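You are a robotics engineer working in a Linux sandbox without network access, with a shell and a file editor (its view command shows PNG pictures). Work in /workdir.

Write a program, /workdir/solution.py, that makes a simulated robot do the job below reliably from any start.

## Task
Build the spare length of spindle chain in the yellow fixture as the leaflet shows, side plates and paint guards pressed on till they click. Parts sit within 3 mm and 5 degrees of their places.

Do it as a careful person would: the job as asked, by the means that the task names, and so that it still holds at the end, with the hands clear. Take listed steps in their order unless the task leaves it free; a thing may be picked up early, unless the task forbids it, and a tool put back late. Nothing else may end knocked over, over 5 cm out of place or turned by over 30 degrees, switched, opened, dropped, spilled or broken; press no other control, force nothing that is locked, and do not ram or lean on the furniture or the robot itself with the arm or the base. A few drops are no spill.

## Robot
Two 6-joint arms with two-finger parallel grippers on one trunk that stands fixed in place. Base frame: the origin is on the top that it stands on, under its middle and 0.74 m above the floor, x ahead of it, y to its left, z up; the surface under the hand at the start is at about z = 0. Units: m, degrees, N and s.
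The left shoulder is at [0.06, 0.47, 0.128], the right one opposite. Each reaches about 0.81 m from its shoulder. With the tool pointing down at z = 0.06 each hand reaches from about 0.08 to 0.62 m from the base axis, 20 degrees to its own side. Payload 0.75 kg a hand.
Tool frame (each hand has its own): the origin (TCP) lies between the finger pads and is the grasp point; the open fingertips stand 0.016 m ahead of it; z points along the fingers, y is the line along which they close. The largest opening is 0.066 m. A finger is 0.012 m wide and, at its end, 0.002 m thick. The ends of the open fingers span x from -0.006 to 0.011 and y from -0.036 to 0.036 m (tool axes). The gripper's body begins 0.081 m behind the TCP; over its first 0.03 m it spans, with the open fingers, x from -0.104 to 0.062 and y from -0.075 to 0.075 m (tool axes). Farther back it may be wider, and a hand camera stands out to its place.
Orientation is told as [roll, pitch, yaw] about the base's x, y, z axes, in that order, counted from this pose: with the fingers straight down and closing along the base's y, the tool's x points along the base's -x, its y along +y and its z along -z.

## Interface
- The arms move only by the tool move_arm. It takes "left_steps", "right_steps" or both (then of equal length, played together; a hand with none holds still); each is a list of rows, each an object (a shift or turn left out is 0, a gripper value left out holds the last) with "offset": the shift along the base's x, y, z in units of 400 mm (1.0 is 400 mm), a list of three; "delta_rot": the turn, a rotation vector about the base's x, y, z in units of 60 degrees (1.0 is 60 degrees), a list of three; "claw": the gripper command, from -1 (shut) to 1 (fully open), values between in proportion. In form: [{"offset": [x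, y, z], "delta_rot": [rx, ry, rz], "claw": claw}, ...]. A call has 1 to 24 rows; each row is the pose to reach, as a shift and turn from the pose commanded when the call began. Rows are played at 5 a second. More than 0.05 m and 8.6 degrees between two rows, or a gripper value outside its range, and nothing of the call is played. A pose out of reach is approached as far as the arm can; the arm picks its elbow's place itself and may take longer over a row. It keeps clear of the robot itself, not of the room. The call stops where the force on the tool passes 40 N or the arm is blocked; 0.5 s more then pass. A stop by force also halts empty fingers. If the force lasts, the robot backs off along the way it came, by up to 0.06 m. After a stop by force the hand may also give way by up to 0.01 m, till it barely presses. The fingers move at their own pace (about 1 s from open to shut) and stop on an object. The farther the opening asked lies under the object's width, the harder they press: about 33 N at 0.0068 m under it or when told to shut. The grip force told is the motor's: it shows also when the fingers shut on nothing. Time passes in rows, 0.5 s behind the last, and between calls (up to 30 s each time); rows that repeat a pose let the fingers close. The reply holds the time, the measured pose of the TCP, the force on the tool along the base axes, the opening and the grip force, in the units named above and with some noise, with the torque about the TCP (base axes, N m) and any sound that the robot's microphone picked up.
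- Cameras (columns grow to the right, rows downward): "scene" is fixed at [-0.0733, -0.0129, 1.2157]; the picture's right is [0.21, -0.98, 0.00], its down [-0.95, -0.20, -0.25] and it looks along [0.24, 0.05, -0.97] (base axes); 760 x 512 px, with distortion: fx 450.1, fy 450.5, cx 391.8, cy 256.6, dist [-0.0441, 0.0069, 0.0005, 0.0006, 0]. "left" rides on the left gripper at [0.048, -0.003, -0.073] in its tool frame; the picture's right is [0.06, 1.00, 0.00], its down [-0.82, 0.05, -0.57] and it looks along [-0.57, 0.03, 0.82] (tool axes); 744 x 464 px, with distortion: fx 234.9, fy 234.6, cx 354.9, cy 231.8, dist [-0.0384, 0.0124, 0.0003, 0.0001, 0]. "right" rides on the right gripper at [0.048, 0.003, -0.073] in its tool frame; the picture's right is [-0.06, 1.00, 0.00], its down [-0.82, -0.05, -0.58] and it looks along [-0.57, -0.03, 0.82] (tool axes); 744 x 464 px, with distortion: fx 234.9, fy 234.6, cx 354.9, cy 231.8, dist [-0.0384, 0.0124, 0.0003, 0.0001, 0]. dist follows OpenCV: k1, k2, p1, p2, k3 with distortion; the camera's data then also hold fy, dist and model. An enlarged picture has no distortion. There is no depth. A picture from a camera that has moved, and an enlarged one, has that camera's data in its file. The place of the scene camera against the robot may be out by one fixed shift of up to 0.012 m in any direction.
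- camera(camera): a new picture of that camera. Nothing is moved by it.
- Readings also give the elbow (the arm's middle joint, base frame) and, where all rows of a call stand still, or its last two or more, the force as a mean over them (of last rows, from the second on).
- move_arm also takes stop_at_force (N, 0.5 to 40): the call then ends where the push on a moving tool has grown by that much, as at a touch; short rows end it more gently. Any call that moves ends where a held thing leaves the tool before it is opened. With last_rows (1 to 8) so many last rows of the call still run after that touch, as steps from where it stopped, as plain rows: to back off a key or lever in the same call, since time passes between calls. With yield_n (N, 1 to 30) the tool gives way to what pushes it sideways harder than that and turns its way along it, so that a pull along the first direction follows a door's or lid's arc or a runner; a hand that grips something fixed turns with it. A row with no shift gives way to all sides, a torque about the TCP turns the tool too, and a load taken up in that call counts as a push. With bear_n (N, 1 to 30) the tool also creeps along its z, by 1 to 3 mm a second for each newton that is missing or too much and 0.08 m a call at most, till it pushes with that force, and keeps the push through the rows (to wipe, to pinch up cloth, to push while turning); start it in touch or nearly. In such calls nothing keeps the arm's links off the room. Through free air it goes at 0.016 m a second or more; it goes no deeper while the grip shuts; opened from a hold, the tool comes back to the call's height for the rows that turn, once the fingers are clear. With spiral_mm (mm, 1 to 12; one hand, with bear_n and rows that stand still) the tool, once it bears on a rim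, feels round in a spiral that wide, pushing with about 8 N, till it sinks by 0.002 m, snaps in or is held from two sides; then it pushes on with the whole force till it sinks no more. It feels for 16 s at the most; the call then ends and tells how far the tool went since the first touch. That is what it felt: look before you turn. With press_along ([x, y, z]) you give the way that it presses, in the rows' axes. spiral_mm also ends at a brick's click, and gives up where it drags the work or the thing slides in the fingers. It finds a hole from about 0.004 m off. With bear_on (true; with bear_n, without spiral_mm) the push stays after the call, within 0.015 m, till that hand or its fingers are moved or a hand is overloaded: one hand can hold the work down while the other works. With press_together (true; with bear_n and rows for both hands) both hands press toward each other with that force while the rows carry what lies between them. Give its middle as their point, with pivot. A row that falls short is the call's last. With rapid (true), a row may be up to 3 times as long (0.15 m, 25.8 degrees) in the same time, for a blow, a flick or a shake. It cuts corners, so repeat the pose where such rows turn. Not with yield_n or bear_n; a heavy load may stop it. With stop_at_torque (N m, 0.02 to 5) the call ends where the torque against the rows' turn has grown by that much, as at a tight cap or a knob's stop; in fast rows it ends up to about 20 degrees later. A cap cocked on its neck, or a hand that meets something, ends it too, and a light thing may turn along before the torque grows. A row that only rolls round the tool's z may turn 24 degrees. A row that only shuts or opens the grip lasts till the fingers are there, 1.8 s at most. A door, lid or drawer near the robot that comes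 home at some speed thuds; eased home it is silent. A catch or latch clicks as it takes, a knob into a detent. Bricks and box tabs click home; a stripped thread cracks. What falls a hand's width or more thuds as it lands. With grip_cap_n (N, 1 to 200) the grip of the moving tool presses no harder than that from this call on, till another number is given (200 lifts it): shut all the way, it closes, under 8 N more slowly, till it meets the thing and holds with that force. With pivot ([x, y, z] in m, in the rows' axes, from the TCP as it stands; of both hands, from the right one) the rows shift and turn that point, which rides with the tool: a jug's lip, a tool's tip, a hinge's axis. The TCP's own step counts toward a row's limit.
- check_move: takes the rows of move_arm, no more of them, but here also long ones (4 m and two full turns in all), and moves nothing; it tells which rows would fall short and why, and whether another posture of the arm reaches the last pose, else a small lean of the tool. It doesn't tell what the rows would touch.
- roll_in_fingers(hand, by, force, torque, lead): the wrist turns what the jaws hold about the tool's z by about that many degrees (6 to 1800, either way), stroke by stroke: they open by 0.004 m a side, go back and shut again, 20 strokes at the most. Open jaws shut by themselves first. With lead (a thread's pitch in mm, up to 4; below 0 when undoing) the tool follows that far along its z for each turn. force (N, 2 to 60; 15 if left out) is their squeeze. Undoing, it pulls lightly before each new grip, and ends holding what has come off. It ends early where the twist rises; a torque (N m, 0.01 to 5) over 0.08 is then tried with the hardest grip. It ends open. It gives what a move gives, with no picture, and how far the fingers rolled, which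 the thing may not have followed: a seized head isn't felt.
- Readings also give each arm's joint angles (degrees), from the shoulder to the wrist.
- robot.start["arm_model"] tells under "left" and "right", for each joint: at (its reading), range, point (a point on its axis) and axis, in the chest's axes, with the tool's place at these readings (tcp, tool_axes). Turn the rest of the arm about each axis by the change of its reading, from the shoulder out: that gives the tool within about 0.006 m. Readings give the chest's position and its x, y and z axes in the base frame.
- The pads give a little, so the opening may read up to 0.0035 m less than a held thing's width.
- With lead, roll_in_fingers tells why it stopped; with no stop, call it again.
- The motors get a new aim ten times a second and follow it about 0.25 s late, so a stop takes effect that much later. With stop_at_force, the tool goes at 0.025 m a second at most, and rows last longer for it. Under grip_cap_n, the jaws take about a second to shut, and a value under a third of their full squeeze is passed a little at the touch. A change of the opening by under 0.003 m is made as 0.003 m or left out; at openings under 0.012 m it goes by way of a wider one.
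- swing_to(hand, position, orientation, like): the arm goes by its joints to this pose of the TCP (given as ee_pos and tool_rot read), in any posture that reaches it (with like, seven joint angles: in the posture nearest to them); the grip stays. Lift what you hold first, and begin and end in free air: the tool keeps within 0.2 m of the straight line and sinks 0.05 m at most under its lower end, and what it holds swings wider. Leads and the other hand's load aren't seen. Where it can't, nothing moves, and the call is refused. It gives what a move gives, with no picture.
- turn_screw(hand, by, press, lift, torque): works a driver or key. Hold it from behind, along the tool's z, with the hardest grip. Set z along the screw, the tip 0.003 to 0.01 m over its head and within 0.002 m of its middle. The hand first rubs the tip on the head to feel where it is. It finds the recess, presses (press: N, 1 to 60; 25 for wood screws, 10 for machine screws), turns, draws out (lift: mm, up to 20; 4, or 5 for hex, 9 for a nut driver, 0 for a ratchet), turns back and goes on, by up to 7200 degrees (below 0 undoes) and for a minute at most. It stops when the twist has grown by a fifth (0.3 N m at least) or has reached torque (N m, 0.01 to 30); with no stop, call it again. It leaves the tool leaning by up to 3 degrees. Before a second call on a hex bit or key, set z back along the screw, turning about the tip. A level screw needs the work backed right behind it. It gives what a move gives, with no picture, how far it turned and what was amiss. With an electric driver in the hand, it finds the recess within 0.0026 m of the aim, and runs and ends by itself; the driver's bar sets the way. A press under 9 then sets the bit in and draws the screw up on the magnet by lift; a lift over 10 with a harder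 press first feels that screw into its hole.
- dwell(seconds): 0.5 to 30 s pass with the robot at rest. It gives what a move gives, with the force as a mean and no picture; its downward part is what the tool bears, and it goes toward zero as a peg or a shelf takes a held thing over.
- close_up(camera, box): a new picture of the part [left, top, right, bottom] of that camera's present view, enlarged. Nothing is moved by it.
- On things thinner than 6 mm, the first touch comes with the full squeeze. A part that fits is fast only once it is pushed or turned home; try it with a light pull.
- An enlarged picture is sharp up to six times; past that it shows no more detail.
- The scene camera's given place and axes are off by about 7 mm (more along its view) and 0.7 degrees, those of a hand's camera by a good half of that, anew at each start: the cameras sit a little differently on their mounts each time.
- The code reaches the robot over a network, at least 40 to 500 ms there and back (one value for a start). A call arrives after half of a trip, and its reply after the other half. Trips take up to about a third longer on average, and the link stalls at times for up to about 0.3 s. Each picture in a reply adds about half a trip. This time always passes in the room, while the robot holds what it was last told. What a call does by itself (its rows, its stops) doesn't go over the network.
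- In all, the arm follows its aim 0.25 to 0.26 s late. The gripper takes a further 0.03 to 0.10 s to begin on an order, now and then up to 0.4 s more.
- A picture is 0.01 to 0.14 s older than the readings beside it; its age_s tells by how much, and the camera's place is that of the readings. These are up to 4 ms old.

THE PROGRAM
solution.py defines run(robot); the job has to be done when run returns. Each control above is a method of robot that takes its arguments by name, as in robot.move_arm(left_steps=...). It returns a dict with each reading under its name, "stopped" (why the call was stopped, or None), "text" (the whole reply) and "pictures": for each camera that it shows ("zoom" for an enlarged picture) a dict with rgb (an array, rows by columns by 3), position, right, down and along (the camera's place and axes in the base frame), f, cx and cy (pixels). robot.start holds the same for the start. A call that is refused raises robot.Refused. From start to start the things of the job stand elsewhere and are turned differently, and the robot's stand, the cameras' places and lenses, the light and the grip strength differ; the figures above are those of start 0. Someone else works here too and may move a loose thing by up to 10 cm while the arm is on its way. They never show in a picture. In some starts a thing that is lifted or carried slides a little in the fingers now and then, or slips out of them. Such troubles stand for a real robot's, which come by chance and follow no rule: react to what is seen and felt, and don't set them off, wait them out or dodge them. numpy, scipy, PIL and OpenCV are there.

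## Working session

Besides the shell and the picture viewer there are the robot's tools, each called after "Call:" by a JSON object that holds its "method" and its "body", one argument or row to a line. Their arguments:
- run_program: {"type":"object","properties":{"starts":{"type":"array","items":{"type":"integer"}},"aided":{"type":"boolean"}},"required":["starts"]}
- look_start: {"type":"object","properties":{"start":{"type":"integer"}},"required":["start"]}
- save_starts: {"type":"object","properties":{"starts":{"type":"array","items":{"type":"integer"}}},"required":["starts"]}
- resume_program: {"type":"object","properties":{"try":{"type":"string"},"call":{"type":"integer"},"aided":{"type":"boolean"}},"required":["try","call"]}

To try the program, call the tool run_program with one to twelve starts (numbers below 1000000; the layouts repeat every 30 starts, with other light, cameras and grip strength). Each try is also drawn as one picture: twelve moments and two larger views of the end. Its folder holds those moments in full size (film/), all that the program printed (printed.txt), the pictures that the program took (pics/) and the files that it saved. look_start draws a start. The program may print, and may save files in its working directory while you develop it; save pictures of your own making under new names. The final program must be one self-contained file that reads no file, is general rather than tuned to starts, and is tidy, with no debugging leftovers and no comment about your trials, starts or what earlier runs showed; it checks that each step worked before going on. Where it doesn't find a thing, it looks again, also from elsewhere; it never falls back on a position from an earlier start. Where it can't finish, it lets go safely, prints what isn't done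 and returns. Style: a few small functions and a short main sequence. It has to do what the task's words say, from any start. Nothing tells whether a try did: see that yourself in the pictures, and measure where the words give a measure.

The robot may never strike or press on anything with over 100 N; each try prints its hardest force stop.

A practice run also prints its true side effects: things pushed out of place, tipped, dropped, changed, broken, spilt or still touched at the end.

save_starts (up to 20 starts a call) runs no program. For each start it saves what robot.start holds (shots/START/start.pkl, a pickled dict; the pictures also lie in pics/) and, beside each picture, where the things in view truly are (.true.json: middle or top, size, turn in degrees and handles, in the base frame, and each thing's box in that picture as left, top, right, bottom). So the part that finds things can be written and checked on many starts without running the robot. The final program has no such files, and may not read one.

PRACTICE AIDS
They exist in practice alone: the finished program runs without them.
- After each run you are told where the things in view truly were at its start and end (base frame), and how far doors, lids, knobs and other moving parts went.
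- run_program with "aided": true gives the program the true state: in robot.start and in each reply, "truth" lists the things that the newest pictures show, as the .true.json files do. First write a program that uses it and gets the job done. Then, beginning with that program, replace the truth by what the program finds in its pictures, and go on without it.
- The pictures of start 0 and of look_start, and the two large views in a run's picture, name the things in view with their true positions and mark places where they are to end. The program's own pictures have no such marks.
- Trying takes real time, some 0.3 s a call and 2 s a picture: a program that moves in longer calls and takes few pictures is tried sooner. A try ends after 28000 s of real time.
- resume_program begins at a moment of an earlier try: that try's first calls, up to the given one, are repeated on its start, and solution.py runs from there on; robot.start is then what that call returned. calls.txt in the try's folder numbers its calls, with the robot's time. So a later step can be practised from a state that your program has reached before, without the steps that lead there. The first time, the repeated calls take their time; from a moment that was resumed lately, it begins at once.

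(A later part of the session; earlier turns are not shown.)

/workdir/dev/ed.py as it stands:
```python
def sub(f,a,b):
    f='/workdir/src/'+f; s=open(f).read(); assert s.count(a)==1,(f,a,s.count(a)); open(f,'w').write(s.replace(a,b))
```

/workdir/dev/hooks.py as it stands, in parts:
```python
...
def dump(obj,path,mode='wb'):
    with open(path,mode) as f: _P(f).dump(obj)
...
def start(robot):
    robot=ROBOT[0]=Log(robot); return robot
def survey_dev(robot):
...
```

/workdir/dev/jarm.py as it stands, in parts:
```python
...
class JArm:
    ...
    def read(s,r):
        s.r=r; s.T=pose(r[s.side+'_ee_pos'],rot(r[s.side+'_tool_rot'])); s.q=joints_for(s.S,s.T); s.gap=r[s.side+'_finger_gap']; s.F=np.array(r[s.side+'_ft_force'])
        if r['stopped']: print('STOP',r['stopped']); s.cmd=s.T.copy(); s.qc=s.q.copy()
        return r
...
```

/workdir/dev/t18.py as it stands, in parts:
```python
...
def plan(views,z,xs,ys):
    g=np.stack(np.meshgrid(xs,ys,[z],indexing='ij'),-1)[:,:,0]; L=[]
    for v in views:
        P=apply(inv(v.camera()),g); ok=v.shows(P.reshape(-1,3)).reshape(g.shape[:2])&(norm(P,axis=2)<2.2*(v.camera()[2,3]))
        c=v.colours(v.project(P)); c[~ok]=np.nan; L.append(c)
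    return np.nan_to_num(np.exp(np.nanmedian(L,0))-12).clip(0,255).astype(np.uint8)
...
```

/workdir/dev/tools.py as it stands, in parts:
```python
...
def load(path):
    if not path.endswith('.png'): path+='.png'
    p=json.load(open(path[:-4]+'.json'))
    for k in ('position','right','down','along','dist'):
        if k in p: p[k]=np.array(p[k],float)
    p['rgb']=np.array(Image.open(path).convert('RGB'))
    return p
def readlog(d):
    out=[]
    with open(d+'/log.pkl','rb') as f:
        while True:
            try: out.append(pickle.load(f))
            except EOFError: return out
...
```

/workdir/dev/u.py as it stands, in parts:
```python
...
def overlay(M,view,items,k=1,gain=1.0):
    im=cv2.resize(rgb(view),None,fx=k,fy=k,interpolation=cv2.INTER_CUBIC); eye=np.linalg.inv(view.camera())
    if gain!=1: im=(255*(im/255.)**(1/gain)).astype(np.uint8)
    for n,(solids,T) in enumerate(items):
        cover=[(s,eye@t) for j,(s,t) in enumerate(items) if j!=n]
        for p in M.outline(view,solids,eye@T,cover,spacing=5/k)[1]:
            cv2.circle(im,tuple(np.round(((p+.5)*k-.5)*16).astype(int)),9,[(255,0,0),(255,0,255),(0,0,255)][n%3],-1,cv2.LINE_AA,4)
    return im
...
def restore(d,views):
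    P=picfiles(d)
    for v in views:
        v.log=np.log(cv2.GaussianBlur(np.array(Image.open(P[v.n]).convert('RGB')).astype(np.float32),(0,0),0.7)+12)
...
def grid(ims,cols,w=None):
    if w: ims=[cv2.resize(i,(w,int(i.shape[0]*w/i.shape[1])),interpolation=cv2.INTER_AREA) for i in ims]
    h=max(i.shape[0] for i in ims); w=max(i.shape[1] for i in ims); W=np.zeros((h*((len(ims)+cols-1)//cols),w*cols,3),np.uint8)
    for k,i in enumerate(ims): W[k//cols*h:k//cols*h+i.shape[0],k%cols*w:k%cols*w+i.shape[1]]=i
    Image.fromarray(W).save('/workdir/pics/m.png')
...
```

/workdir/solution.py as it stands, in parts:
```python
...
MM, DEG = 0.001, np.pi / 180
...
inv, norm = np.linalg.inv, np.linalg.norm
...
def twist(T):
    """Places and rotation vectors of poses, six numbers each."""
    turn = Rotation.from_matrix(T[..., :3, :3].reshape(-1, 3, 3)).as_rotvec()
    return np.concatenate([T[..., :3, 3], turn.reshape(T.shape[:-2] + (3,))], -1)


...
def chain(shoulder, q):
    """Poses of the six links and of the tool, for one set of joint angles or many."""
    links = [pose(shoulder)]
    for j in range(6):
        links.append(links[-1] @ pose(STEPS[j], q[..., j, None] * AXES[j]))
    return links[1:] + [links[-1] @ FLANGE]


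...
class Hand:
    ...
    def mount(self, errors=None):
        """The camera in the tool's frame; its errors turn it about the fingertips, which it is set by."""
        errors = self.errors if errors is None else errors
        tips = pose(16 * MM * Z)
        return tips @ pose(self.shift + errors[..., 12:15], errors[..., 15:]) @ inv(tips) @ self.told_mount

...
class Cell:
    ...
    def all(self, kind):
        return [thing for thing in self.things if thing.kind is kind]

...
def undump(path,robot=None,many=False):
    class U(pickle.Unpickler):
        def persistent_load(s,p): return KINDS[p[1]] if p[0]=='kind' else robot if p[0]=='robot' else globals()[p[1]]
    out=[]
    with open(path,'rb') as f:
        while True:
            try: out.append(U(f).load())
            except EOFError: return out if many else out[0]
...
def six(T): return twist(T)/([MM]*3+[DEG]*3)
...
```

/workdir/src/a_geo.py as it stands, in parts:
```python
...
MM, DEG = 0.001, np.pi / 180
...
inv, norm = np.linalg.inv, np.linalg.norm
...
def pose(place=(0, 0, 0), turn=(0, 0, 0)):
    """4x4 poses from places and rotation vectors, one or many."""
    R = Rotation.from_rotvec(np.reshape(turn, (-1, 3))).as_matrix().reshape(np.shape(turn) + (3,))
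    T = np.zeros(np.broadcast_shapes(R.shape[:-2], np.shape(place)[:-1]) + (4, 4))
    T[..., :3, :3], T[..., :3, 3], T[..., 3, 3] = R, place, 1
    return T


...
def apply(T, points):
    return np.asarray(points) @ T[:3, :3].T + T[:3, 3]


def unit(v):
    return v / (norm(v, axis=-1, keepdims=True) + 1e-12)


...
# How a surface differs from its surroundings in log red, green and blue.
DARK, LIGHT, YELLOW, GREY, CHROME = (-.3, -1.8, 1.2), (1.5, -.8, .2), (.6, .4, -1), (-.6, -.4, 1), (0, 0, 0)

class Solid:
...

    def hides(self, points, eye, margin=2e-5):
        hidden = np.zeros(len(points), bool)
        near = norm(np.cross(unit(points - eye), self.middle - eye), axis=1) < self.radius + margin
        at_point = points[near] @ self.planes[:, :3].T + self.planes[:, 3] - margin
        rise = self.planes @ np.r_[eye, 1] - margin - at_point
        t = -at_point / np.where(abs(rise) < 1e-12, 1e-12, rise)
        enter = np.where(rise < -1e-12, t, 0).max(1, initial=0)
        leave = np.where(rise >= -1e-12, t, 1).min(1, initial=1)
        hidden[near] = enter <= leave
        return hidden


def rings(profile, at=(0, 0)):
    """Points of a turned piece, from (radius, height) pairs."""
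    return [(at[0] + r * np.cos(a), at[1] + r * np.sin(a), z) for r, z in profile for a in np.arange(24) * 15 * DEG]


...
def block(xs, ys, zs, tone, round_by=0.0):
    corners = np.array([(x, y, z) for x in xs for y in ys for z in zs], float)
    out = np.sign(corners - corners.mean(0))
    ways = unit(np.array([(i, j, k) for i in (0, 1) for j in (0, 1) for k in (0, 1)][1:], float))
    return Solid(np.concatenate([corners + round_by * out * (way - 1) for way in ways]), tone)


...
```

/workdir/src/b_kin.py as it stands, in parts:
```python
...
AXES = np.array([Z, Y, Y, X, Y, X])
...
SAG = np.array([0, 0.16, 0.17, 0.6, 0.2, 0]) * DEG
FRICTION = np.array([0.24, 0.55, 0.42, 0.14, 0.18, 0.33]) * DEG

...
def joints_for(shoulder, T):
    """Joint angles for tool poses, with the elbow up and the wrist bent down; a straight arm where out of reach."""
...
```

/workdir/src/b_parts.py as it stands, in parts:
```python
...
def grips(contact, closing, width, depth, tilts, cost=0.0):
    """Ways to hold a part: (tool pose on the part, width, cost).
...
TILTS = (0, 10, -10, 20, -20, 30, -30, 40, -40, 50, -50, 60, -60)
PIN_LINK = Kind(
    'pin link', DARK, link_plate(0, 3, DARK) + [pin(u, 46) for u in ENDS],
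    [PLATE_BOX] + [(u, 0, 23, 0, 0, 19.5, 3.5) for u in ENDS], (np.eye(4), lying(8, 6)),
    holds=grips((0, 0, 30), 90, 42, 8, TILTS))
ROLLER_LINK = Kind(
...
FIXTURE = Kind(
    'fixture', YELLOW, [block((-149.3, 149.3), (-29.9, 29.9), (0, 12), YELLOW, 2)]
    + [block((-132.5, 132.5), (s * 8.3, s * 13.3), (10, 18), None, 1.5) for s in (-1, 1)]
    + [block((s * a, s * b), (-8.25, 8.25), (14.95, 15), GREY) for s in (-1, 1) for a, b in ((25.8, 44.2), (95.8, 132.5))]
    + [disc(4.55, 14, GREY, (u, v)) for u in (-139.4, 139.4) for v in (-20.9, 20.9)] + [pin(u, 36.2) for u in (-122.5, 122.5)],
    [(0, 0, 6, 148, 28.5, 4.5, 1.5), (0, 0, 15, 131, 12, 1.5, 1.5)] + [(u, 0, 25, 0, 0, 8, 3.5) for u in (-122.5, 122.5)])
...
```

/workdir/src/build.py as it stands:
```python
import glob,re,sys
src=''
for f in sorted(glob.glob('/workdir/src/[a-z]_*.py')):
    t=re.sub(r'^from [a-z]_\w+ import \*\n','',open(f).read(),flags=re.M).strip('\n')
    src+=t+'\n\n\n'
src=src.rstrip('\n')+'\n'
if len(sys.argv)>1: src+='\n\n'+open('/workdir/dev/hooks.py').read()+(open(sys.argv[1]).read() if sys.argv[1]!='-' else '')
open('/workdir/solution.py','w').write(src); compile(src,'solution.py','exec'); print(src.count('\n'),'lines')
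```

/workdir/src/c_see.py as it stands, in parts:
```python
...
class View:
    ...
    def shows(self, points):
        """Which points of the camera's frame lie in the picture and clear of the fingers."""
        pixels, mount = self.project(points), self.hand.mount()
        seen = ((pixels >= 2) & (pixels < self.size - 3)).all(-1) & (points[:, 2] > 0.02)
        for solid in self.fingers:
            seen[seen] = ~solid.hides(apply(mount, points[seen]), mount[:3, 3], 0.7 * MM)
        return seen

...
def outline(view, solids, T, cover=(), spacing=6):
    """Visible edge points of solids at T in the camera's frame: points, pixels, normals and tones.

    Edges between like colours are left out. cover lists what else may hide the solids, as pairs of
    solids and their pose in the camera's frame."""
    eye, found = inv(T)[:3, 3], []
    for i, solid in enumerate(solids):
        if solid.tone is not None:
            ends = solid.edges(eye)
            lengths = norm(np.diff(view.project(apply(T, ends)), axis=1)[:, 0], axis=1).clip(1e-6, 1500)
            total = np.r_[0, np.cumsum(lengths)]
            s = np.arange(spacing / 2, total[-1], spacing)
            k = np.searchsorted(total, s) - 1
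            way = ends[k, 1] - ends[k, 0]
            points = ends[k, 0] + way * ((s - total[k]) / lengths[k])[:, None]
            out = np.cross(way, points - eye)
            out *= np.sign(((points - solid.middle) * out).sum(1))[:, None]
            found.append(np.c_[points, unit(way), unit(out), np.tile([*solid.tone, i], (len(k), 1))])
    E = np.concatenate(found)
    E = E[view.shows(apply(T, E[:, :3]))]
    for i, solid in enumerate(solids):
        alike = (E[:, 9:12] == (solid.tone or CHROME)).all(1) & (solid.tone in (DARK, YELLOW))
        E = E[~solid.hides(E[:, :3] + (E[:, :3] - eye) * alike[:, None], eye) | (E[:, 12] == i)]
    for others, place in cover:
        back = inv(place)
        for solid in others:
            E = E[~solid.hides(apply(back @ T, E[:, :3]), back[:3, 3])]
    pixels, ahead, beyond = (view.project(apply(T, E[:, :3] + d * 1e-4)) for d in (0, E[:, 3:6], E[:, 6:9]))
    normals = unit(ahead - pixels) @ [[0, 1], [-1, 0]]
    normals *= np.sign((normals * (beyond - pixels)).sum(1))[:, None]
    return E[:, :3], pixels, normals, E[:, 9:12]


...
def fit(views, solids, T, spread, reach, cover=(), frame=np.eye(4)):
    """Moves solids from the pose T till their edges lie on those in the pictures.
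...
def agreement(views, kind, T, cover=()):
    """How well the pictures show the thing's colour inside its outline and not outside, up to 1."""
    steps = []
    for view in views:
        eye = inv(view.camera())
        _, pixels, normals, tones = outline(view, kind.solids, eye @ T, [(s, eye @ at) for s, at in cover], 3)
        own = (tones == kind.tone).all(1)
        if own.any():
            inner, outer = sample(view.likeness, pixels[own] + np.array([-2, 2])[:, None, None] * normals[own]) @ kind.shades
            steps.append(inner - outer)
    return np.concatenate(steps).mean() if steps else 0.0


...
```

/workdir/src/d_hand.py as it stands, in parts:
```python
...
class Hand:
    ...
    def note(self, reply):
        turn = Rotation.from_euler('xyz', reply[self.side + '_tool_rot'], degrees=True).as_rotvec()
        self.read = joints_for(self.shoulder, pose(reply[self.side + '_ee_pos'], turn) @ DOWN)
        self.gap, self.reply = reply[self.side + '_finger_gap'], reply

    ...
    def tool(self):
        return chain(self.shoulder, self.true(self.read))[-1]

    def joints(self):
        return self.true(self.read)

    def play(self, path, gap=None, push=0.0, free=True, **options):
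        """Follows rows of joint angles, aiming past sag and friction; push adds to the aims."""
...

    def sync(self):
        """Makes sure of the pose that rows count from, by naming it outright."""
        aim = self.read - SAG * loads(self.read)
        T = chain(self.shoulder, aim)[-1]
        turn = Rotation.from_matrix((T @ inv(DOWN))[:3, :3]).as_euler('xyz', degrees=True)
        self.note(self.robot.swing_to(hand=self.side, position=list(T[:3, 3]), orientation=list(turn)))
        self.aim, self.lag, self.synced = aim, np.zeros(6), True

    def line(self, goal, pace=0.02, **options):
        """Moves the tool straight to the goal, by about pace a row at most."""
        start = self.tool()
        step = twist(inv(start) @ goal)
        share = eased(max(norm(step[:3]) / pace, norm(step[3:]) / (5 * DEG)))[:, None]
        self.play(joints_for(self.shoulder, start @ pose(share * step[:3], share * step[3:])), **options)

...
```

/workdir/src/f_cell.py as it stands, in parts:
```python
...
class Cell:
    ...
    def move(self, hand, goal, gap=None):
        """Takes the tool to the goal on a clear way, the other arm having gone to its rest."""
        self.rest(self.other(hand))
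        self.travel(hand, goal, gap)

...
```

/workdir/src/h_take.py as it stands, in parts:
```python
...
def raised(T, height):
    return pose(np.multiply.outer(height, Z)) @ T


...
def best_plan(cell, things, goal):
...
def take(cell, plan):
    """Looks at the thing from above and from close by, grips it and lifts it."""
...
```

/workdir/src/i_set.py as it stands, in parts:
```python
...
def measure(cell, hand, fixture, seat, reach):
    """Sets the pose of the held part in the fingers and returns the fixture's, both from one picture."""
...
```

View /workdir/pics/m.png

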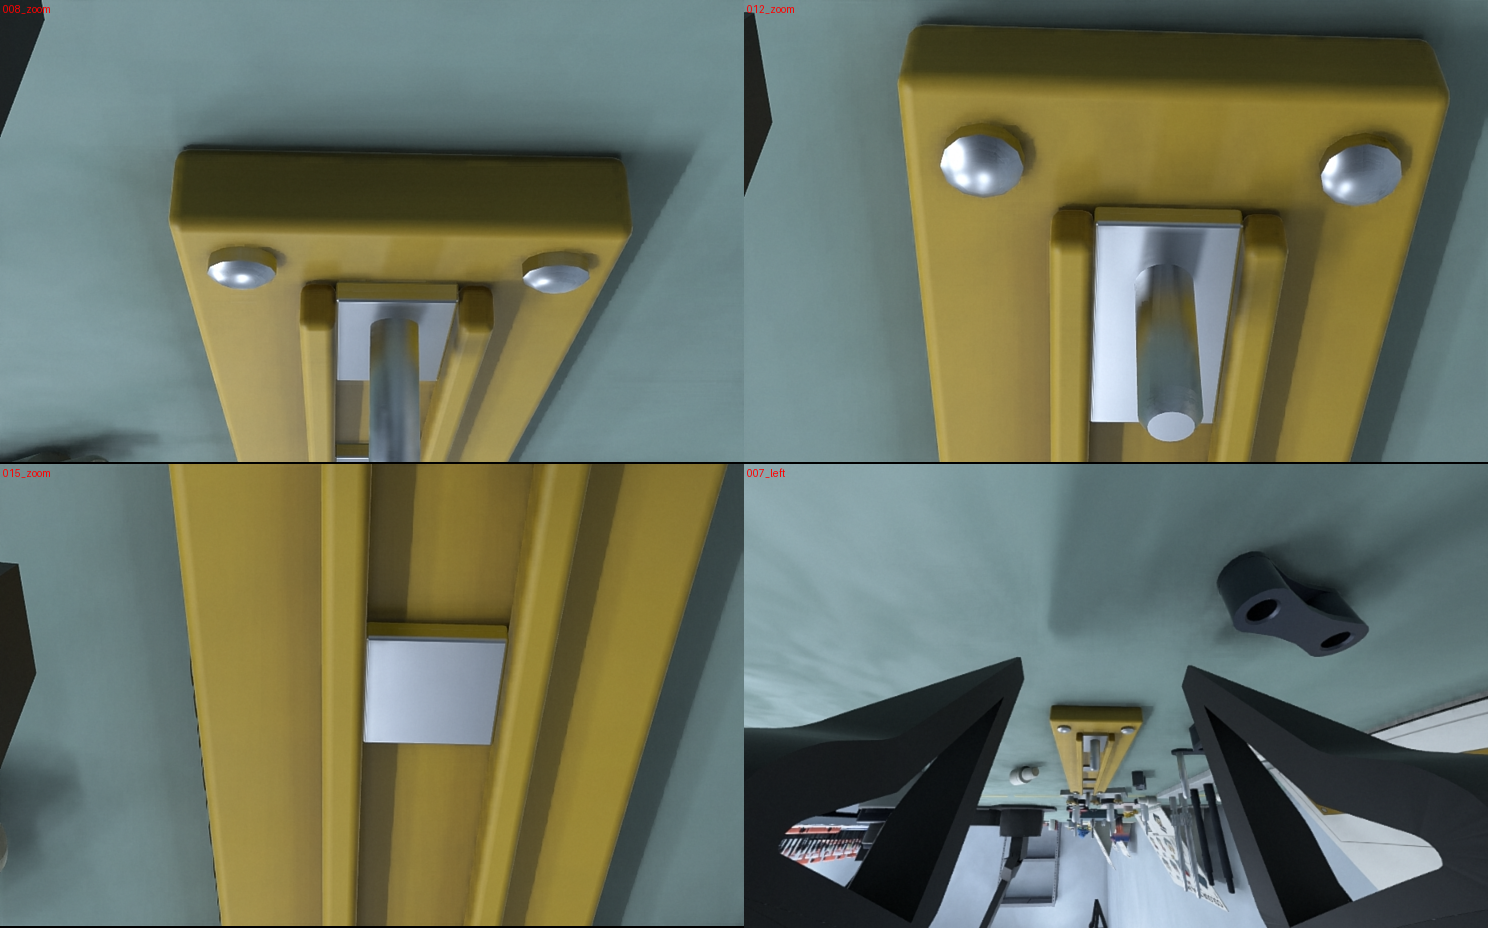

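Call:
{"method": "run_program", "body": {
  "starts": [13,12]
}}

```text
start 13: the program ran to its end; ended at 197 s after 101 calls; force stops 0; side effects: none; picture: runs/012_start13/film.png
truly, at the start (base frame, m): pin link middle [0.161, -0.08, 0.023], turned -98.0 degrees; pin link middle [0.173, 0.307, 0.023], turned 118.0 degrees; pin link middle [0.389, 0.101, 0.023], turned -171.0 degrees; roller link middle [0.432, 0.053, 0.009], turned 33.0 degrees; roller link middle [0.357, -0.014, 0.009], turned 113.0 degrees; roller link middle [0.165, 0.168, 0.009], turned -148.0 degrees; roller link middle [0.324, 0.187, 0.009], turned -167.0 degrees; black spindle middle [0.436, -0.023, 0.077], turned 90.0 degrees; silver spindle middle [0.434, -0.223, 0.089], turned 90.0 degrees; black spindle middle [0.435, -0.073, 0.077], turned 90.0 degrees; black spindle middle [0.435, -0.123, 0.077], turned 90.0 degrees; silver spindle middle [0.434, -0.273, 0.089], turned 90.0 degrees; black spindle middle [0.434, -0.173, 0.077], turned 90.0 degrees; side plate middle [0.249, -0.247, 0.022], turned -93.0 degrees; side plate middle [0.295, -0.249, 0.022], turned -93.0 degrees; side plate middle [0.341, -0.252, 0.022], turned -93.0 degrees
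truly, at the end (base frame, m): pin link middle [0.161, -0.08, 0.023], turned -98.0 degrees; pin link middle [0.173, 0.307, 0.023], turned 118.0 degrees; pin link middle [0.389, 0.101, 0.023], turned -171.0 degrees; roller link middle [0.432, 0.053, 0.009], turned 33.0 degrees; roller link middle [0.357, -0.014, 0.009], turned 113.0 degrees; roller link middle [0.165, 0.168, 0.009], turned -148.0 degrees; roller link middle [0.324, 0.187, 0.009], turned -167.0 degrees; black spindle middle [0.436, -0.023, 0.077], turned 90.0 degrees; silver spindle middle [0.434, -0.223, 0.089], turned 90.0 degrees; black spindle middle [0.435, -0.073, 0.077], turned 90.0 degrees; black spindle middle [0.435, -0.123, 0.077], turned 90.0 degrees; silver spindle middle [0.434, -0.273, 0.089], turned 90.0 degrees; black spindle middle [0.434, -0.173, 0.077], turned 90.0 degrees; side plate middle [0.249, -0.247, 0.022], turned -93.0 degrees; side plate middle [0.295, -0.249, 0.022], turned -93.0 degrees; side plate middle [0.341, -0.252, 0.022], turned -93.0 degrees

start 12: the program ran to its end; ended at 194 s after 101 calls; force stops 0; side effects: none; picture: runs/012_start12/film.png
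truly, at the start (base frame, m): pin link middle [0.341, 0.071, 0.023], turned -130.0 degrees; pin link middle [0.136, 0.163, 0.023], turned 2.0 degrees; pin link middle [0.185, 0.114, 0.023], turned 50.0 degrees; roller link middle [0.269, 0.234, 0.009], turned 179.0 degrees; roller link middle [0.301, 0.319, 0.009], turned 85.0 degrees; roller link middle [0.297, 0.178, 0.009], turned -47.0 degrees; roller link middle [0.358, -0.007, 0.009], turned 16.0 degrees; black spindle middle [0.425, 0.011, 0.077], turned 91.0 degrees; silver spindle middle [0.43, -0.188, 0.089], turned 91.0 degrees; black spindle middle [0.426, -0.039, 0.077], turned 91.0 degrees; black spindle middle [0.427, -0.088, 0.077], turned 91.0 degrees; silver spindle middle [0.431, -0.238, 0.089], turned 91.0 degrees; black spindle middle [0.428, -0.138, 0.077], turned 91.0 degrees; side plate middle [0.119, -0.224, 0.022], turned -96.0 degrees; side plate middle [0.165, -0.228, 0.022], turned -96.0 degrees; side plate middle [0.211, -0.233, 0.022], turned -96.0 degrees
truly, at the end (base frame, m): pin link middle [0.341, 0.071, 0.023], turned -130.0 degrees; pin link middle [0.136, 0.163, 0.023], turned 2.0 degrees; pin link middle [0.185, 0.114, 0.023], turned 50.0 degrees; roller link middle [0.269, 0.234, 0.009], turned 179.0 degrees; roller link middle [0.301, 0.319, 0.009], turned 85.0 degrees; roller link middle [0.297, 0.178, 0.009], turned -47.0 degrees; roller link middle [0.358, -0.007, 0.009], turned 16.0 degrees; black spindle middle [0.425, 0.011, 0.077], turned 91.0 degrees; silver spindle middle [0.43, -0.188, 0.089], turned 91.0 degrees; black spindle middle [0.426, -0.039, 0.077], turned 91.0 degrees; black spindle middle [0.427, -0.088, 0.077], turned 91.0 degrees; silver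 spindle middle [0.431, -0.238, 0.089], turned 91.0 degrees; black spindle middle [0.428, -0.138, 0.077], turned 91.0 degrees; side plate middle [0.119, -0.224, 0.022], turned -96.0 degrees; side plate middle [0.165, -0.228, 0.022], turned -96.0 degrees; side plate middle [0.211, -0.233, 0.022], turned -96.0 degrees
```

```bash
cd /workdir; cat > dev/t28.py <<'E'
import sys; sys.path[:0]=['/workdir','/workdir/dev']
from u import *
from solution import *
for d in sys.argv[1:]:
    q,out=pickle.load(open(f'runs/{d}/srv.pkl','rb')); sh=np.zeros(3); print(d,q/DEG)
    for m in sorted({o[0] for o in out}):
        E=np.array([o[4]-o[3] for o in out if o[0]==m])/DEG; C=np.array([o[5]-o[4] for o in out if o[0]==m])/DEG
        P=np.array([(chain(sh,o[5])[-1]-chain(sh,o[3])[-1])@[0,0,.02,1] for o in out if o[0]==m])[:,:3]*1000
        print(m,'mean',E.mean(0),'sd',E.std(0,ddof=1),'creep',np.sqrt((C**2).mean(0)),'xyz sd',P.std(0,ddof=1))
E
python3 dev/t28.py 012_start12 012_start13
```

```text
012_start12 [-65.77  25.72 -19.56  -0.    83.84 -65.77]
0 mean [ 0.1   0.06 -0.2  -0.02 -0.08  0.1 ] sd [0.16 0.4  0.3  0.16 0.17 0.23] creep [0.01 0.04 0.07 0.05 0.07 0.01] xyz sd [1.42 1.13 4.09]
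1 mean [0.   0.04 0.03 0.03 0.04 0.03] sd [0.09 0.14 0.22 0.08 0.16 0.17] creep [0.02 0.01 0.03 0.03 0.02 0.02] xyz sd [0.7  0.61 1.29]
2 mean [-0.07 -0.03  0.1  -0.03  0.1   0.03] sd [0.08 0.19 0.37 0.13 0.3  0.14] creep [0.02 0.03 0.06 0.04 0.04 0.02] xyz sd [0.46 1.01 0.63]
3 mean [-0.07 -0.01  0.05  0.02  0.13 -0.05] sd [0.11 0.22 0.36 0.1  0.14 0.2 ] creep [0.02 0.04 0.05 0.04 0.06 0.02] xyz sd [0.59 1.21 1.2 ]
4 mean [-0.    0.1  -0.02  0.03  0.11  0.  ] sd [0.09 0.25 0.19 0.08 0.14 0.1 ] creep [0.01 0.03 0.04 0.02 0.06 0.01] xyz sd [0.68 0.49 1.52]
5 mean [ 0.09 -0.02 -0.21  0.09 -0.1   0.05] sd [0.05 0.15 0.24 0.15 0.22 0.2 ] creep [0.02 0.03 0.06 0.03 0.03 0.02] xyz sd [0.83 0.31 0.4 ]
012_start13 [ 65.77  25.72 -19.56   0.    83.84  65.77]
0 mean [-0.17  0.03 -0.15 -0.06  0.08 -0.04] sd [0.25 0.74 0.35 0.14 0.17 0.22] creep [0.02 0.04 0.07 0.04 0.07 0.02] xyz sd [2.01 1.5  5.36]
1 mean [-0.    0.15 -0.1  -0.08  0.14 -0.02] sd [0.13 0.17 0.34 0.06 0.34 0.21] creep [0.02 0.01 0.04 0.05 0.03 0.04] xyz sd [1.24 0.63 1.52]
2 mean [-0.01  0.04  0.1  -0.09  0.08 -0.15] sd [0.14 0.2  0.34 0.12 0.27 0.11] creep [0.03 0.02 0.07 0.07 0.04 0.03] xyz sd [1.22 0.99 1.5 ]
3 mean [ 0.06  0.19 -0.1  -0.14  0.16 -0.02] sd [0.13 0.22 0.34 0.08 0.24 0.18] creep [0.02 0.03 0.06 0.04 0.06 0.02] xyz sd [1.21 0.93 1.13]
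4 mean [-0.01 -0.01  0.05 -0.03  0.04  0.04] sd [0.14 0.17 0.26 0.08 0.18 0.13] creep [0.01 0.04 0.06 0.02 0.07 0.01] xyz sd [0.99 1.18 0.89]
5 mean [ 0.    0.06 -0.17  0.02 -0.05 -0.06] sd [0.06 0.16 0.28 0.09 0.24 0.1 ] creep [0.02 0.04 0.07 0.04 0.06 0.02] xyz sd [0.49 0.69 0.6 ]
```

```bash
cd /workdir && cat > dev/t29.py <<'E'
import sys; sys.path[:0]=['/workdir','/workdir/dev']
from u import *
from solution import *
for d in sys.argv[1:]:
    q,out=pickle.load(open(f'runs/{d}/srv.pkl','rb')); sh=np.zeros(3)
    for m in (5,4):
      for o in out:
        if o[0]==m:
            A,B=chain(sh,o[5])[-1],chain(sh,o[3])[-1]
            print(m,(o[5]-o[3])/DEG,(A-B)[:3,3]*1000,twist(A@inv(B))[3:]/DEG)
E
python3 dev/t29.py 012_start13; python3 - <<'E'
import sys; sys.path[:0]=['/workdir','/workdir/dev']
from u import *
L=readlog('/workdir/runs/012_start13'); print(L[21][3]['text']); print(L[22][3]['text'])
E
```

```text
5 [ 0.02  0.14 -0.41  0.05  0.28 -0.22] [-0.01  0.79  0.97] [0.01 0.05 0.23]
5 [ 0.09 -0.11  0.01  0.08 -0.33 -0.12] [-0.55  1.42  0.95] [ 0.43 -0.11  0.21]
5 [ 0.05  0.16 -0.48  0.12  0.13 -0.11] [-0.08  1.7   1.12] [0.22 0.03 0.15]
5 [-0.01 -0.11  0.23 -0.06 -0.26  0.03] [ 0.27 -0.16 -0.25] [ 0.11 -0.11 -0.04]
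5 [ 0.05  0.16 -0.35 -0.01  0.05  0.  ] [0.21 1.34 0.47] [ 0.13 -0.07  0.05]
5 [-0.1  -0.01 -0.04  0.02 -0.16 -0.07] [0.99 0.33 0.31] [ 0.2  -0.07 -0.03]
5 [-0.02  0.16 -0.33  0.07 -0.12  0.1 ] [0.72 1.66 0.34] [ 0.29 -0.06 -0.13]
5 [ 0.07  0.31 -0.38 -0.11  0.07 -0.01] [ 0.41  1.32 -0.56] [-0.04 -0.1   0.09]
4 [ 0.02 -0.07  0.18 -0.    0.07 -0.  ] [-0.54 -0.84 -0.33] [-0.16  0.07  0.02]
4 [ 0.05  0.14 -0.35  0.01 -0.04  0.06] [0.27 1.63 0.63] [ 0.24 -0.09 -0.02]
4 [ 0.14  0.04  0.26 -0.14  0.09  0.02] [-1.18 -0.92 -1.64] [-0.41  0.03  0.14]
4 [-0.25 -0.03 -0.04  0.08  0.02 -0.12] [ 1.71 -0.66  0.42] [ 0.08  0.05 -0.14]
4 [ 0.1  -0.22  0.39 -0.06 -0.25  0.29] [-0.87 -0.44 -0.21] [ 0.04 -0.08 -0.19]
4 [-0.19 -0.19  0.07 -0.13  0.33 -0.08] [ 1.22 -2.18  1.26] [-0.24 -0.03 -0.1 ]
4 [ 0.07  0.21 -0.2  -0.09  0.09  0.12] [-0.03  0.61 -0.76] [-0.13 -0.04 -0.04]
4 [ 0.01  0.07 -0.08 -0.01  0.07  0.09] [-0.01  0.12 -0.16] [-0.06  0.02 -0.07]
time: 39.8
left_ee_pos: [0.3086, 0.3838, 0.26]
left_tool_rot: [0.0, 0.0, -0.2]
left_ft_force: [0.3, 0.1, -0.8]
left_mean force: [0.55, -0.42, 0.16]
left_ft_torque: [0.0, 0.0, 0.02]
left_finger_gap: 0.0661
left_gripper_force: 0.0
left_joint angles: [19.1, -17.9, 0.0, 102.5, 0.0, 95.4, 18.9]
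left_elbow: [0.0259, 0.482, 0.4321]
right_ee_pos: [0.2601, -0.0325, 0.1361]
right_tool_rot: [-1.0, 0.7, -0.1]
right_ft_force: [-1.9, -2.0, -1.2]
right_mean force: [-1.13, -2.36, -0.9]
right_ft_torque: [0.06, -0.01, 0.01]
right_finger_gap: 0.0661
right_gripper_force: 0.1
right_joint angles: [65.3, 26.5, 0.0, 70.0, 0.3, 84.7, 65.3]
right_elbow: [0.1381, -0.3, 0.37]
chest position: [-0.0001, -0.0002, 0.128]
chest axes: [[1.0, 0.0, 0.0], [0.0, 1.0, 0.0], [0.0, 0.0, 1.0]]
time: 43.1
left_ee_pos: [0.3086, 0.3841, 0.2602]
left_tool_rot: [0.0, 0.0, -0.2]
left_ft_force: [1.0, 0.4, 0.9]
left_ft_torque: [0.04, 0.02, 0.01]
left_finger_gap: 0.0661
left_gripper_force: 0.0
left_joint angles: [19.1, -17.9, 0.0, 102.5, 0.0, 95.4, 18.9]
left_elbow: [0.0259, 0.482, 0.4321]
right_ee_pos: [0.2518, -0.0269, 0.1338]
right_tool_rot: [-0.7, 0.7, -0.1]
right_ft_force: [-0.4, 0.6, -1.1]
right_ft_torque: [-0.05, -0.01, -0.03]
right_finger_gap: 0.0661
right_gripper_force: 0.0
right_joint angles: [66.4, 26.7, 0.0, 70.1, 0.5, 84.1, 66.5]
right_elbow: [0.1351, -0.2978, 0.369]
right joints allow a turn about the tool's z of: [100.0, -240.0]
chest position: [-0.0001, -0.0002, 0.128]
chest axes: [[1.0, 0.0, 0.0], [0.0, 1.0, 0.0], [0.0, 0.0, 1.0]]
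```

```bash
cd /workdir
python3 - <<'E'
import sys; sys.path.insert(0,'dev')
from ed import sub
s=open('src/a_geo.py').read()
i=s.index('    def hides'); j=s.index('def rings')
s=s[:i]+'''    def met(self, points, eye, margin=0.0):
        """Where the rays from the eye enter the solid, as shares of the way to the points; infinite if they pass it."""
        share = np.full(len(points), np.inf)
        near = unit(points - eye) @ (self.middle - eye) > np.sqrt(max(0, norm(self.middle - eye) ** 2 - (self.radius + margin) ** 2))
        if near.any():
            rise = (points[near] - eye) @ self.planes[:, :3].T
            t = (margin - self.planes @ np.r_[eye, 1]) / np.where(rise == 0, 1e-12, rise)
            enter, leave = np.where(rise < 0, t, 0).max(1), np.where(rise >= 0, t, np.inf).min(1)
            share[near] = np.where(enter <= leave, enter, np.inf)
        return share


'''+s[j:]
s=s.replace('''DARK, LIGHT, YELLOW, GREY, CHROME = (-.3, -1.8, 1.2), (1.5, -.8, .2), (.6, .4, -1), (-.6, -.4, 1), (0, 0, 0)''','''DARK, LIGHT, YELLOW, GREY, CHROME = (-.3, -1.8, 1.2), (1.5, -.8, .2), (.6, .4, -1), (0.1, -0.1, 0.1), (0, 0, 0)''')
open('src/a_geo.py','w').write(s)
sub('c_see.py',"~solid.hides(apply(mount, points[seen]), mount[:3, 3], 0.7 * MM)","solid.met(apply(mount, points[seen]), mount[:3, 3], 0.7 * MM) > 1")
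s=open('src/c_see.py').read()
i=s.index('    E = E[view.shows(apply(T, E'); j=s.index('    pixels, ahead, beyond')
s=s[:i]+'''    E = E[view.shows(apply(T, E[:, :3]))]
    beside, nearest, behind = apply(T, E[:, :3] + 0.1 * MM * E[:, 6:9]), np.full(len(E), np.inf), np.zeros((len(E), 3))
    for others, place in [(solids, T), *cover]:
        points, origin = apply(inv(place), beside), inv(place)[:3, 3]
        for solid in others:
            share = solid.met(points, origin)
            behind[share < nearest], nearest = solid.tone or CHROME, np.minimum(share, nearest)
    E[:, 9:] = (E[:, 9:] - behind) * E[:, 9:].any(1)[:, None]
    E = E[(nearest > 0.997) & (E[:, 9:].any(1) | ~solid_tones)]
'''+s[j:]
s=s.replace("np.tile([*solid.tone, i], (len(k), 1))","np.tile(solid.tone, (len(k), 1))").replace("for i, solid in enumerate(solids):\n        if solid.tone is not None","for solid in solids:\n        if solid.tone is not None")
s=s.replace('''    E[:, 9:] = (E[:, 9:] - behind) * E[:, 9:].any(1)[:, None]
    E = E[(nearest > 0.997) & (E[:, 9:].any(1) | ~solid_tones)]
''','''    seen = (nearest > 0.997) & ((E[:, 9:] != behind).any(1) | (nearest > 1.02) & ~behind.any(1))
    E, behind = E[seen], behind[seen]
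''')
s=s.replace("    return E[:, :3], pixels, normals, E[:, 9:12]","    return E[:, :3], pixels, normals, (E[:, 9:] - behind) * E[:, 9:].any(1)[:, None]")
s=s.replace("        own = (tones == kind.tone).all(1)\n","        own = tones @ kind.tone > 0.5\n")
open('src/c_see.py','w').write(s)
sub('b_parts.py',"[block((-132.5, 132.5), (s * 8.3, s * 13.3), (10, 18), None, 1.5) for s in (-1, 1)]","[block((-132.5, 132.5), (s * 8.4, s * 12.9), (10, 18), YELLOW, 1.2) for s in (-1, 1)]")
E
python3 src/build.py dev/x2.py; cat dev/ba2.py; cat > dev/t30.py <<'E'
import sys; sys.path[:0]=['/workdir','/workdir/dev']
from u import *
import solution as M
from solution import *
ims=[]; reach=np.array([3,1.5,1])*MM
for d,ns in (('010_start1',(39,41,48,62)),('010_start16',(39,41,48,64)),('010_start12',(39,41,64,87,110))):
    d='runs/'+d; L=undump(d+'/views.pkl',many=True); cell,_=undump(d+'/survey.pkl')
    for v,items in L:
        if v.n in ns and len(items)==2:
            restore(d,[v]); t=time.process_time(); part=items[0]; F=items[1][1]; seat=inv(F)@part[1]
            T,sc,A=fit([v],FIXTURE.solids,F,[2*MM]*3+[.01]*3,reach,[part],seat)
            print(v.n,'%.2f'%sc,six(inv(F@seat)@T@seat),np.sqrt(np.diag(inv(A+np.diag(1/np.square([2*MM]*3+[.01]*3)))))/([MM]*3+[DEG]*3),'%.2fs'%(time.process_time()-t))
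            ims.append(overlay(M,v,[part,(FIXTURE.solids,T)],gain=1.3))
grid(ims[:9],3,620)
E
rm -f pics/m.png; python3 dev/t30.py
```

```text
1096 lines
from u import *
from scipy.spatial import cKDTree
import c_see as M
from c_see import *
def bundle(model,p0,sig,groups,reaches=(8,6,5,4,3,3),spread=np.r_[.02,.02,.001,.004,.004,.05]):
    p=np.array(p0,float); p0=p.copy(); sig=np.array(sig,float)
    for reach in reaches:
        n=len(p); N=n+6*len(groups); A=np.zeros((N,N)); b=np.zeros(N); A[:n,:n]=np.diag(1/sig**2); b[:n]=(p0-p)/sig**2
        Mo=model(p); Ms=[model(p+0.1*e) for e in np.eye(n)]; rs=[]
        for g,(views,Tw,*cover) in enumerate(groups):
            k=slice(n+6*g,n+6*g+6); A[k,k]+=np.diag(1/spread**2)
            for v in views:
                eye=inv(v.camera()); T=eye@Tw; cv=[(s,eye@t) for s,t in cover]
                P,px,nr,tn=outline(v,Mo,T,cv)
                if len(P)<8: continue
                rc=reach*(3 if v.f[0]>400 else 1)
                s,st=edge_strength(v,px,nr,tn,rc); w=st*np.exp(-.5*(s/(rc*.6))**2); i=w.argmax(1)
                w=w*(abs(s-s[i][:,None])<=1.5); m=w.sum(1); off=w@s/(m+1e-9); wt=m/(m+.3)/(1+(off/(rc*.35))**2)
                J=np.zeros((len(P),N))
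                def dist(Mx):
                    _,q,qn,_=outline(v,Mx,T,cv,spacing=2); j=cKDTree(np.c_[q,qn*8]).query(np.c_[px,nr*8])[1]; return ((q[j]-px)*qn[j]).sum(1)
                d0=dist(Mo)
                for j in range(n): J[:,j]=np.clip((dist(Ms[j])-d0)/0.1,-v.f[0]/60,v.f[0]/60)
                J[:,k]=np.array([((v.project(apply(T@pose(d[:3],d[3:]),P))-px)*nr).sum(1) for d in np.eye(6)*1e-6]).T*1e6
                A+=J.T@(J*wt[:,None]); b+=J.T@(wt*off); rs.append((np.average(off**2,weights=wt+1e-9))**.5)
        x=np.linalg.solve(A,b); p=p+x[:n]
        for g in range(len(groups)): groups[g][1]=groups[g][1]@pose(x[n+6*g:n+6*g+3],x[n+6*g+3:n+6*g+6])
    return p,np.sqrt(np.diag(inv(A)))[:n],np.median(rs)
39 0.72 [ 0.02  0.09  0.02 -0.09  0.03  0.01] [0.22 0.27 0.23 0.31 0.23 0.08] 0.04s
41 0.66 [-0.23 -1.99  1.58  0.53  0.1   0.02] [0.16 0.09 0.17 0.26 0.33 0.09] 0.03s
48 0.59 [-0.18 -1.84  1.73  0.98  0.18 -0.01] [0.12 0.05 0.16 0.22 0.34 0.09] 0.02s
62 0.74 [ 0.18 -0.14 -0.16  0.43  0.2  -0.02] [0.13 0.06 0.15 0.19 0.28 0.06] 0.03s
39 0.75 [ 0.03  0.31  0.09 -0.29  0.02  0.01] [0.27 0.3  0.26 0.31 0.24 0.08] 0.03s
41 0.66 [-0.04 -0.85  0.68  0.11 -0.17  0.93] [0.15 0.08 0.16 0.24 0.32 0.09] 0.03s
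48 0.63 [ 0.01 -0.73  0.46  0.35 -0.15  0.89] [0.08 0.05 0.13 0.2  0.29 0.08] 0.03s
64 0.78 [ 0.24  0.2  -0.02 -0.47  0.11  0.04] [0.11 0.07 0.15 0.18 0.15 0.09] 0.03s
87 0.78 [-0.06  0.02 -0.11 -0.06  0.03 -0.03] [0.09 0.04 0.13 0.18 0.22 0.07] 0.03s
```

View /workdir/pics/m.png

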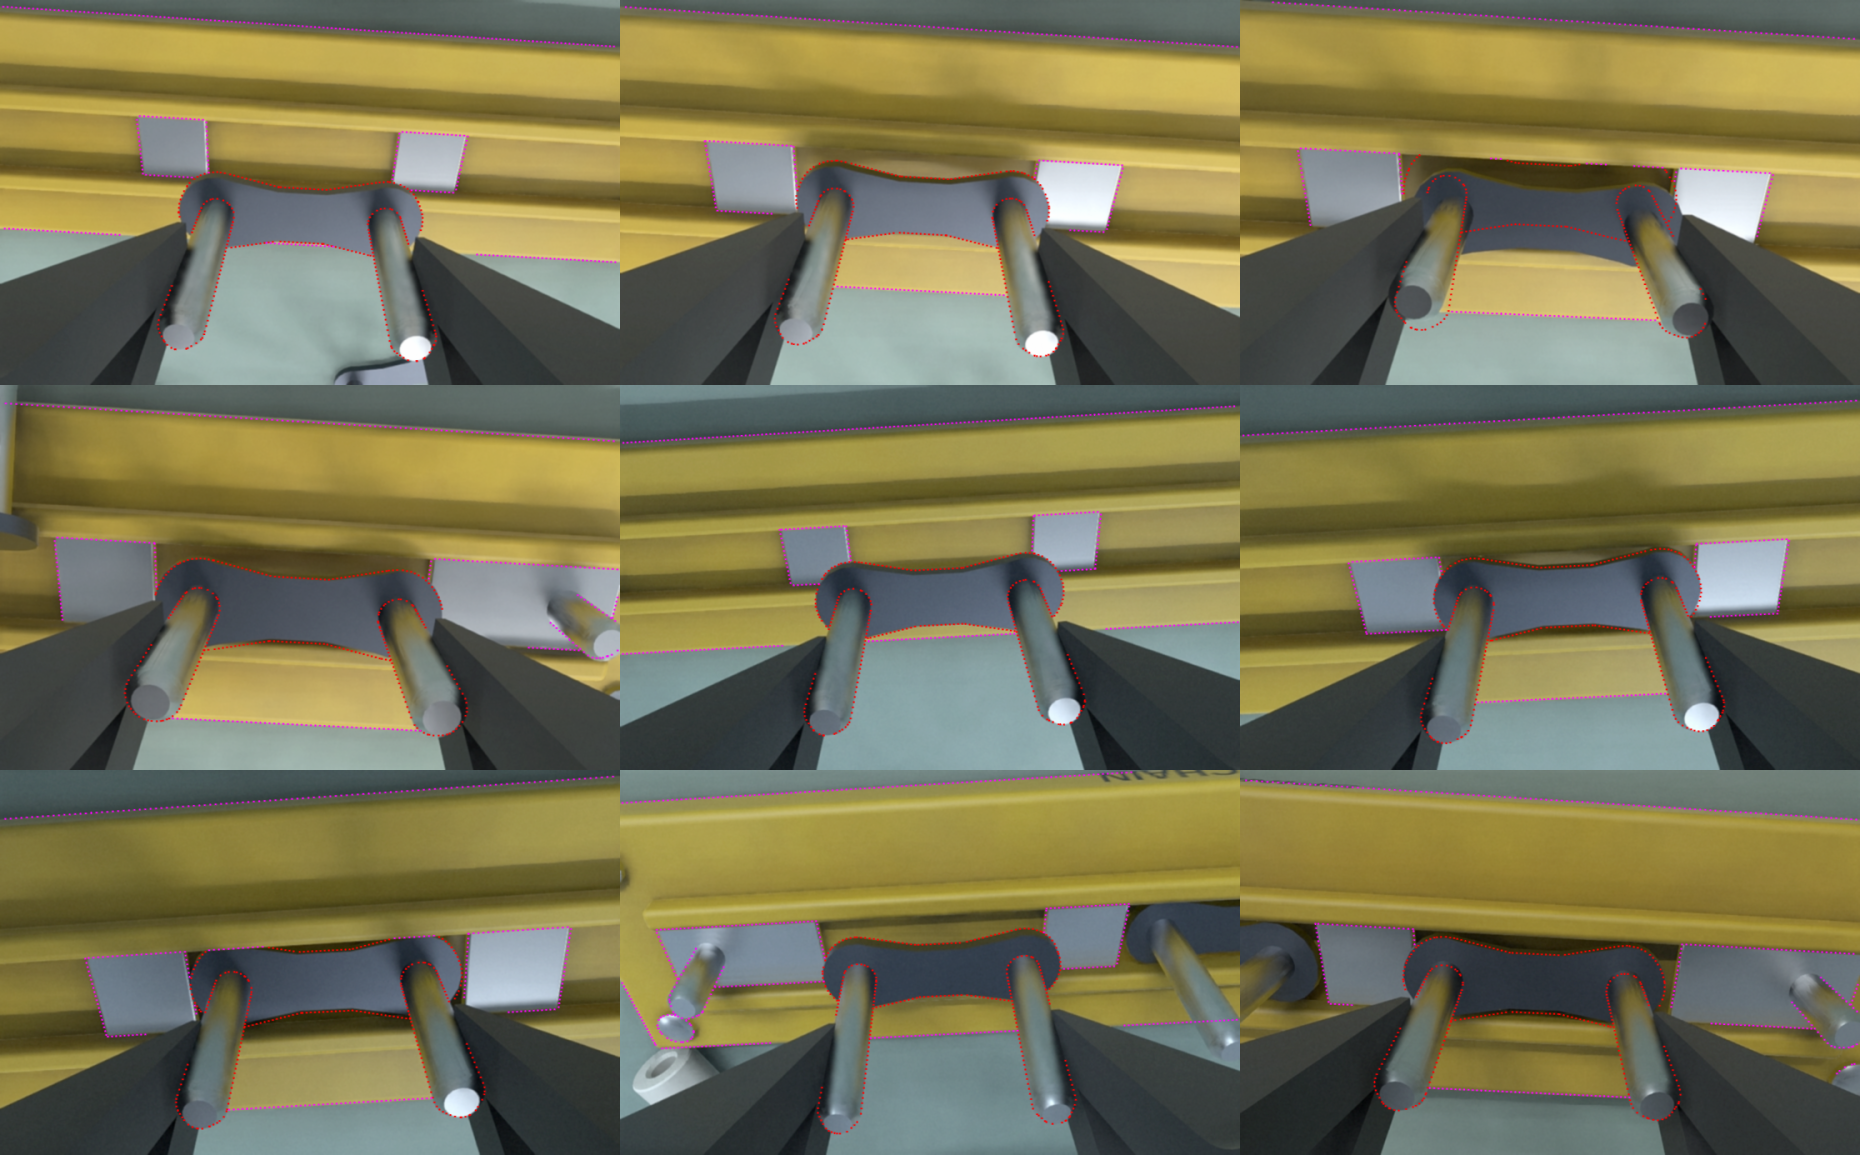

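```bash
cd /workdir && python3 - <<'E'
import sys; sys.path.insert(0,'dev')
from ed import sub
sub('b_parts.py',"grips((0, 0, 30), 90, 42, 8, TILTS)","grips((0, 0, 16), 90, 42, 5, TILTS)")
sub('b_kin.py',"FRICTION = ","STIFFNESS = np.array([43, 265, 227, 10.4, 37.1, 10.4])\nFRICTION = ")
sub('d_hand.py','''    def sync(self):''','''    def bend(self, force, point):
        """How far the joints must aim beyond their place to press with a force at a point."""
        links = chain(self.shoulder, self.joints())
        return np.array([np.cross(point - T[:3, 3], force) @ T[:3, :3] @ axis for T, axis in zip(links, AXES)]) / STIFFNESS

    def force(self):
        return np.array(self.reply[self.side + '_ft_force'])

    def sync(self):''')
E
cat > dev/x4.py <<'E'
def run(robot):
    robot=start(robot); cell=survey_dev(robot); n=int(os.getcwd().split('start')[-1]); method=n//30
    seat=pose((0,0,12*MM)); plan=best_plan(cell,cell.all(PIN_LINK),cell.fixture.pose@seat); take(cell,plan)
    hand=plan.hand; fixture=cell.fixture.pose; seat=inv(fixture)@plan.goal; R=np.random.default_rng(n%30)
    def goal(h,d=(0,0),turn=(0,0,0)): return fixture@seat@pose(np.array([*d,h])*MM,np.array(turn)*DEG)@inv(hand.in_hand)
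    def off(): return six(inv(fixture@seat)@hand.tool()@hand.in_hand)
    def rows(Ts): return joints_for(hand.shoulder,np.array(Ts))
    cell.move(hand,goal(45))
    fixture=measure(cell,hand,fixture,seat,np.array([6,3,1.5])*MM)
    dump((cell,plan,fixture,seat),'held%d.pkl'%robot.n)
    for k in range(8):
        hand.line(goal(20),.008)
        fixture=measure(cell,hand,fixture,seat,np.array([5,2.5,1.2])*MM)
        d=R.choice([-1,1],2)*R.uniform(.8,1.8,2); S=fixture@seat
        try:
          if method==0:
            hand.line(goal(7,d),.004); note('above',off=off())
            hand.note(robot.move_arm(**{hand.side+'_steps':[{}]*3},bear_n=6,spiral_mm=3,press_along=[0,0,-1])); note('spiral',off=off(),F=hand.force(),txt=[l for l in hand.reply['text'].split('\n') if not l.startswith(('left','right','chest','time'))])
            hand.sync()
          if method==1:
            hand.line(goal(9,d+(2,2.5),(10,-3,0)),.004); note('above',off=off())
            way=[(7,2,2.5,10),(6,2,2,10),(5.5,2,0,10),(5,2,-2,10),(4.5,2,-3,10),(3.5,2,-3,10),(3,1,-3,10),(2.7,-1,-3,10),(2.5,-3,-3,9),(2,-3,-3,7),(1,-3,-2,5),(0,-2,-2,3),(-1,-1,-1,1),(-2,0,0,0)]
            hand.play(rows([goal(z,d+(u,v),(a,-.3*a,0)) for z,u,v,a in way]),free=False); note('corner',off=off(),F=hand.force())
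          if method in (2,3):
            hand.line(goal(7,d),.004); note('above',off=off())
            N=20; a=np.arange(N)*2*np.pi/(5 if method==2 else 8); amp=np.minimum(1,(N-1-np.arange(N))/4)
            z=np.interp(np.arange(N),[0,3,N-4],[5,2,-2.5])
            push=np.array([hand.bend(S[:3,:3]@[np.cos(t),np.sin(t),0]*m*(1.5 if method==2 else 1.0),S[:3,3]) for t,m in zip(a,amp)])
            hand.play(rows([goal(h,d) for h in z]),push=push,free=False); note('wiggle',off=off(),F=hand.force())
        except Trouble as e: note(e); hand.sync()
        fixture=measure(cell,hand,fixture,seat,np.array([5,2.5,1.2])*MM)
        hand.line(raised(hand.tool(),.012),.004)
E
python3 src/build.py dev/x4.py
```

```text
1098 lines
```

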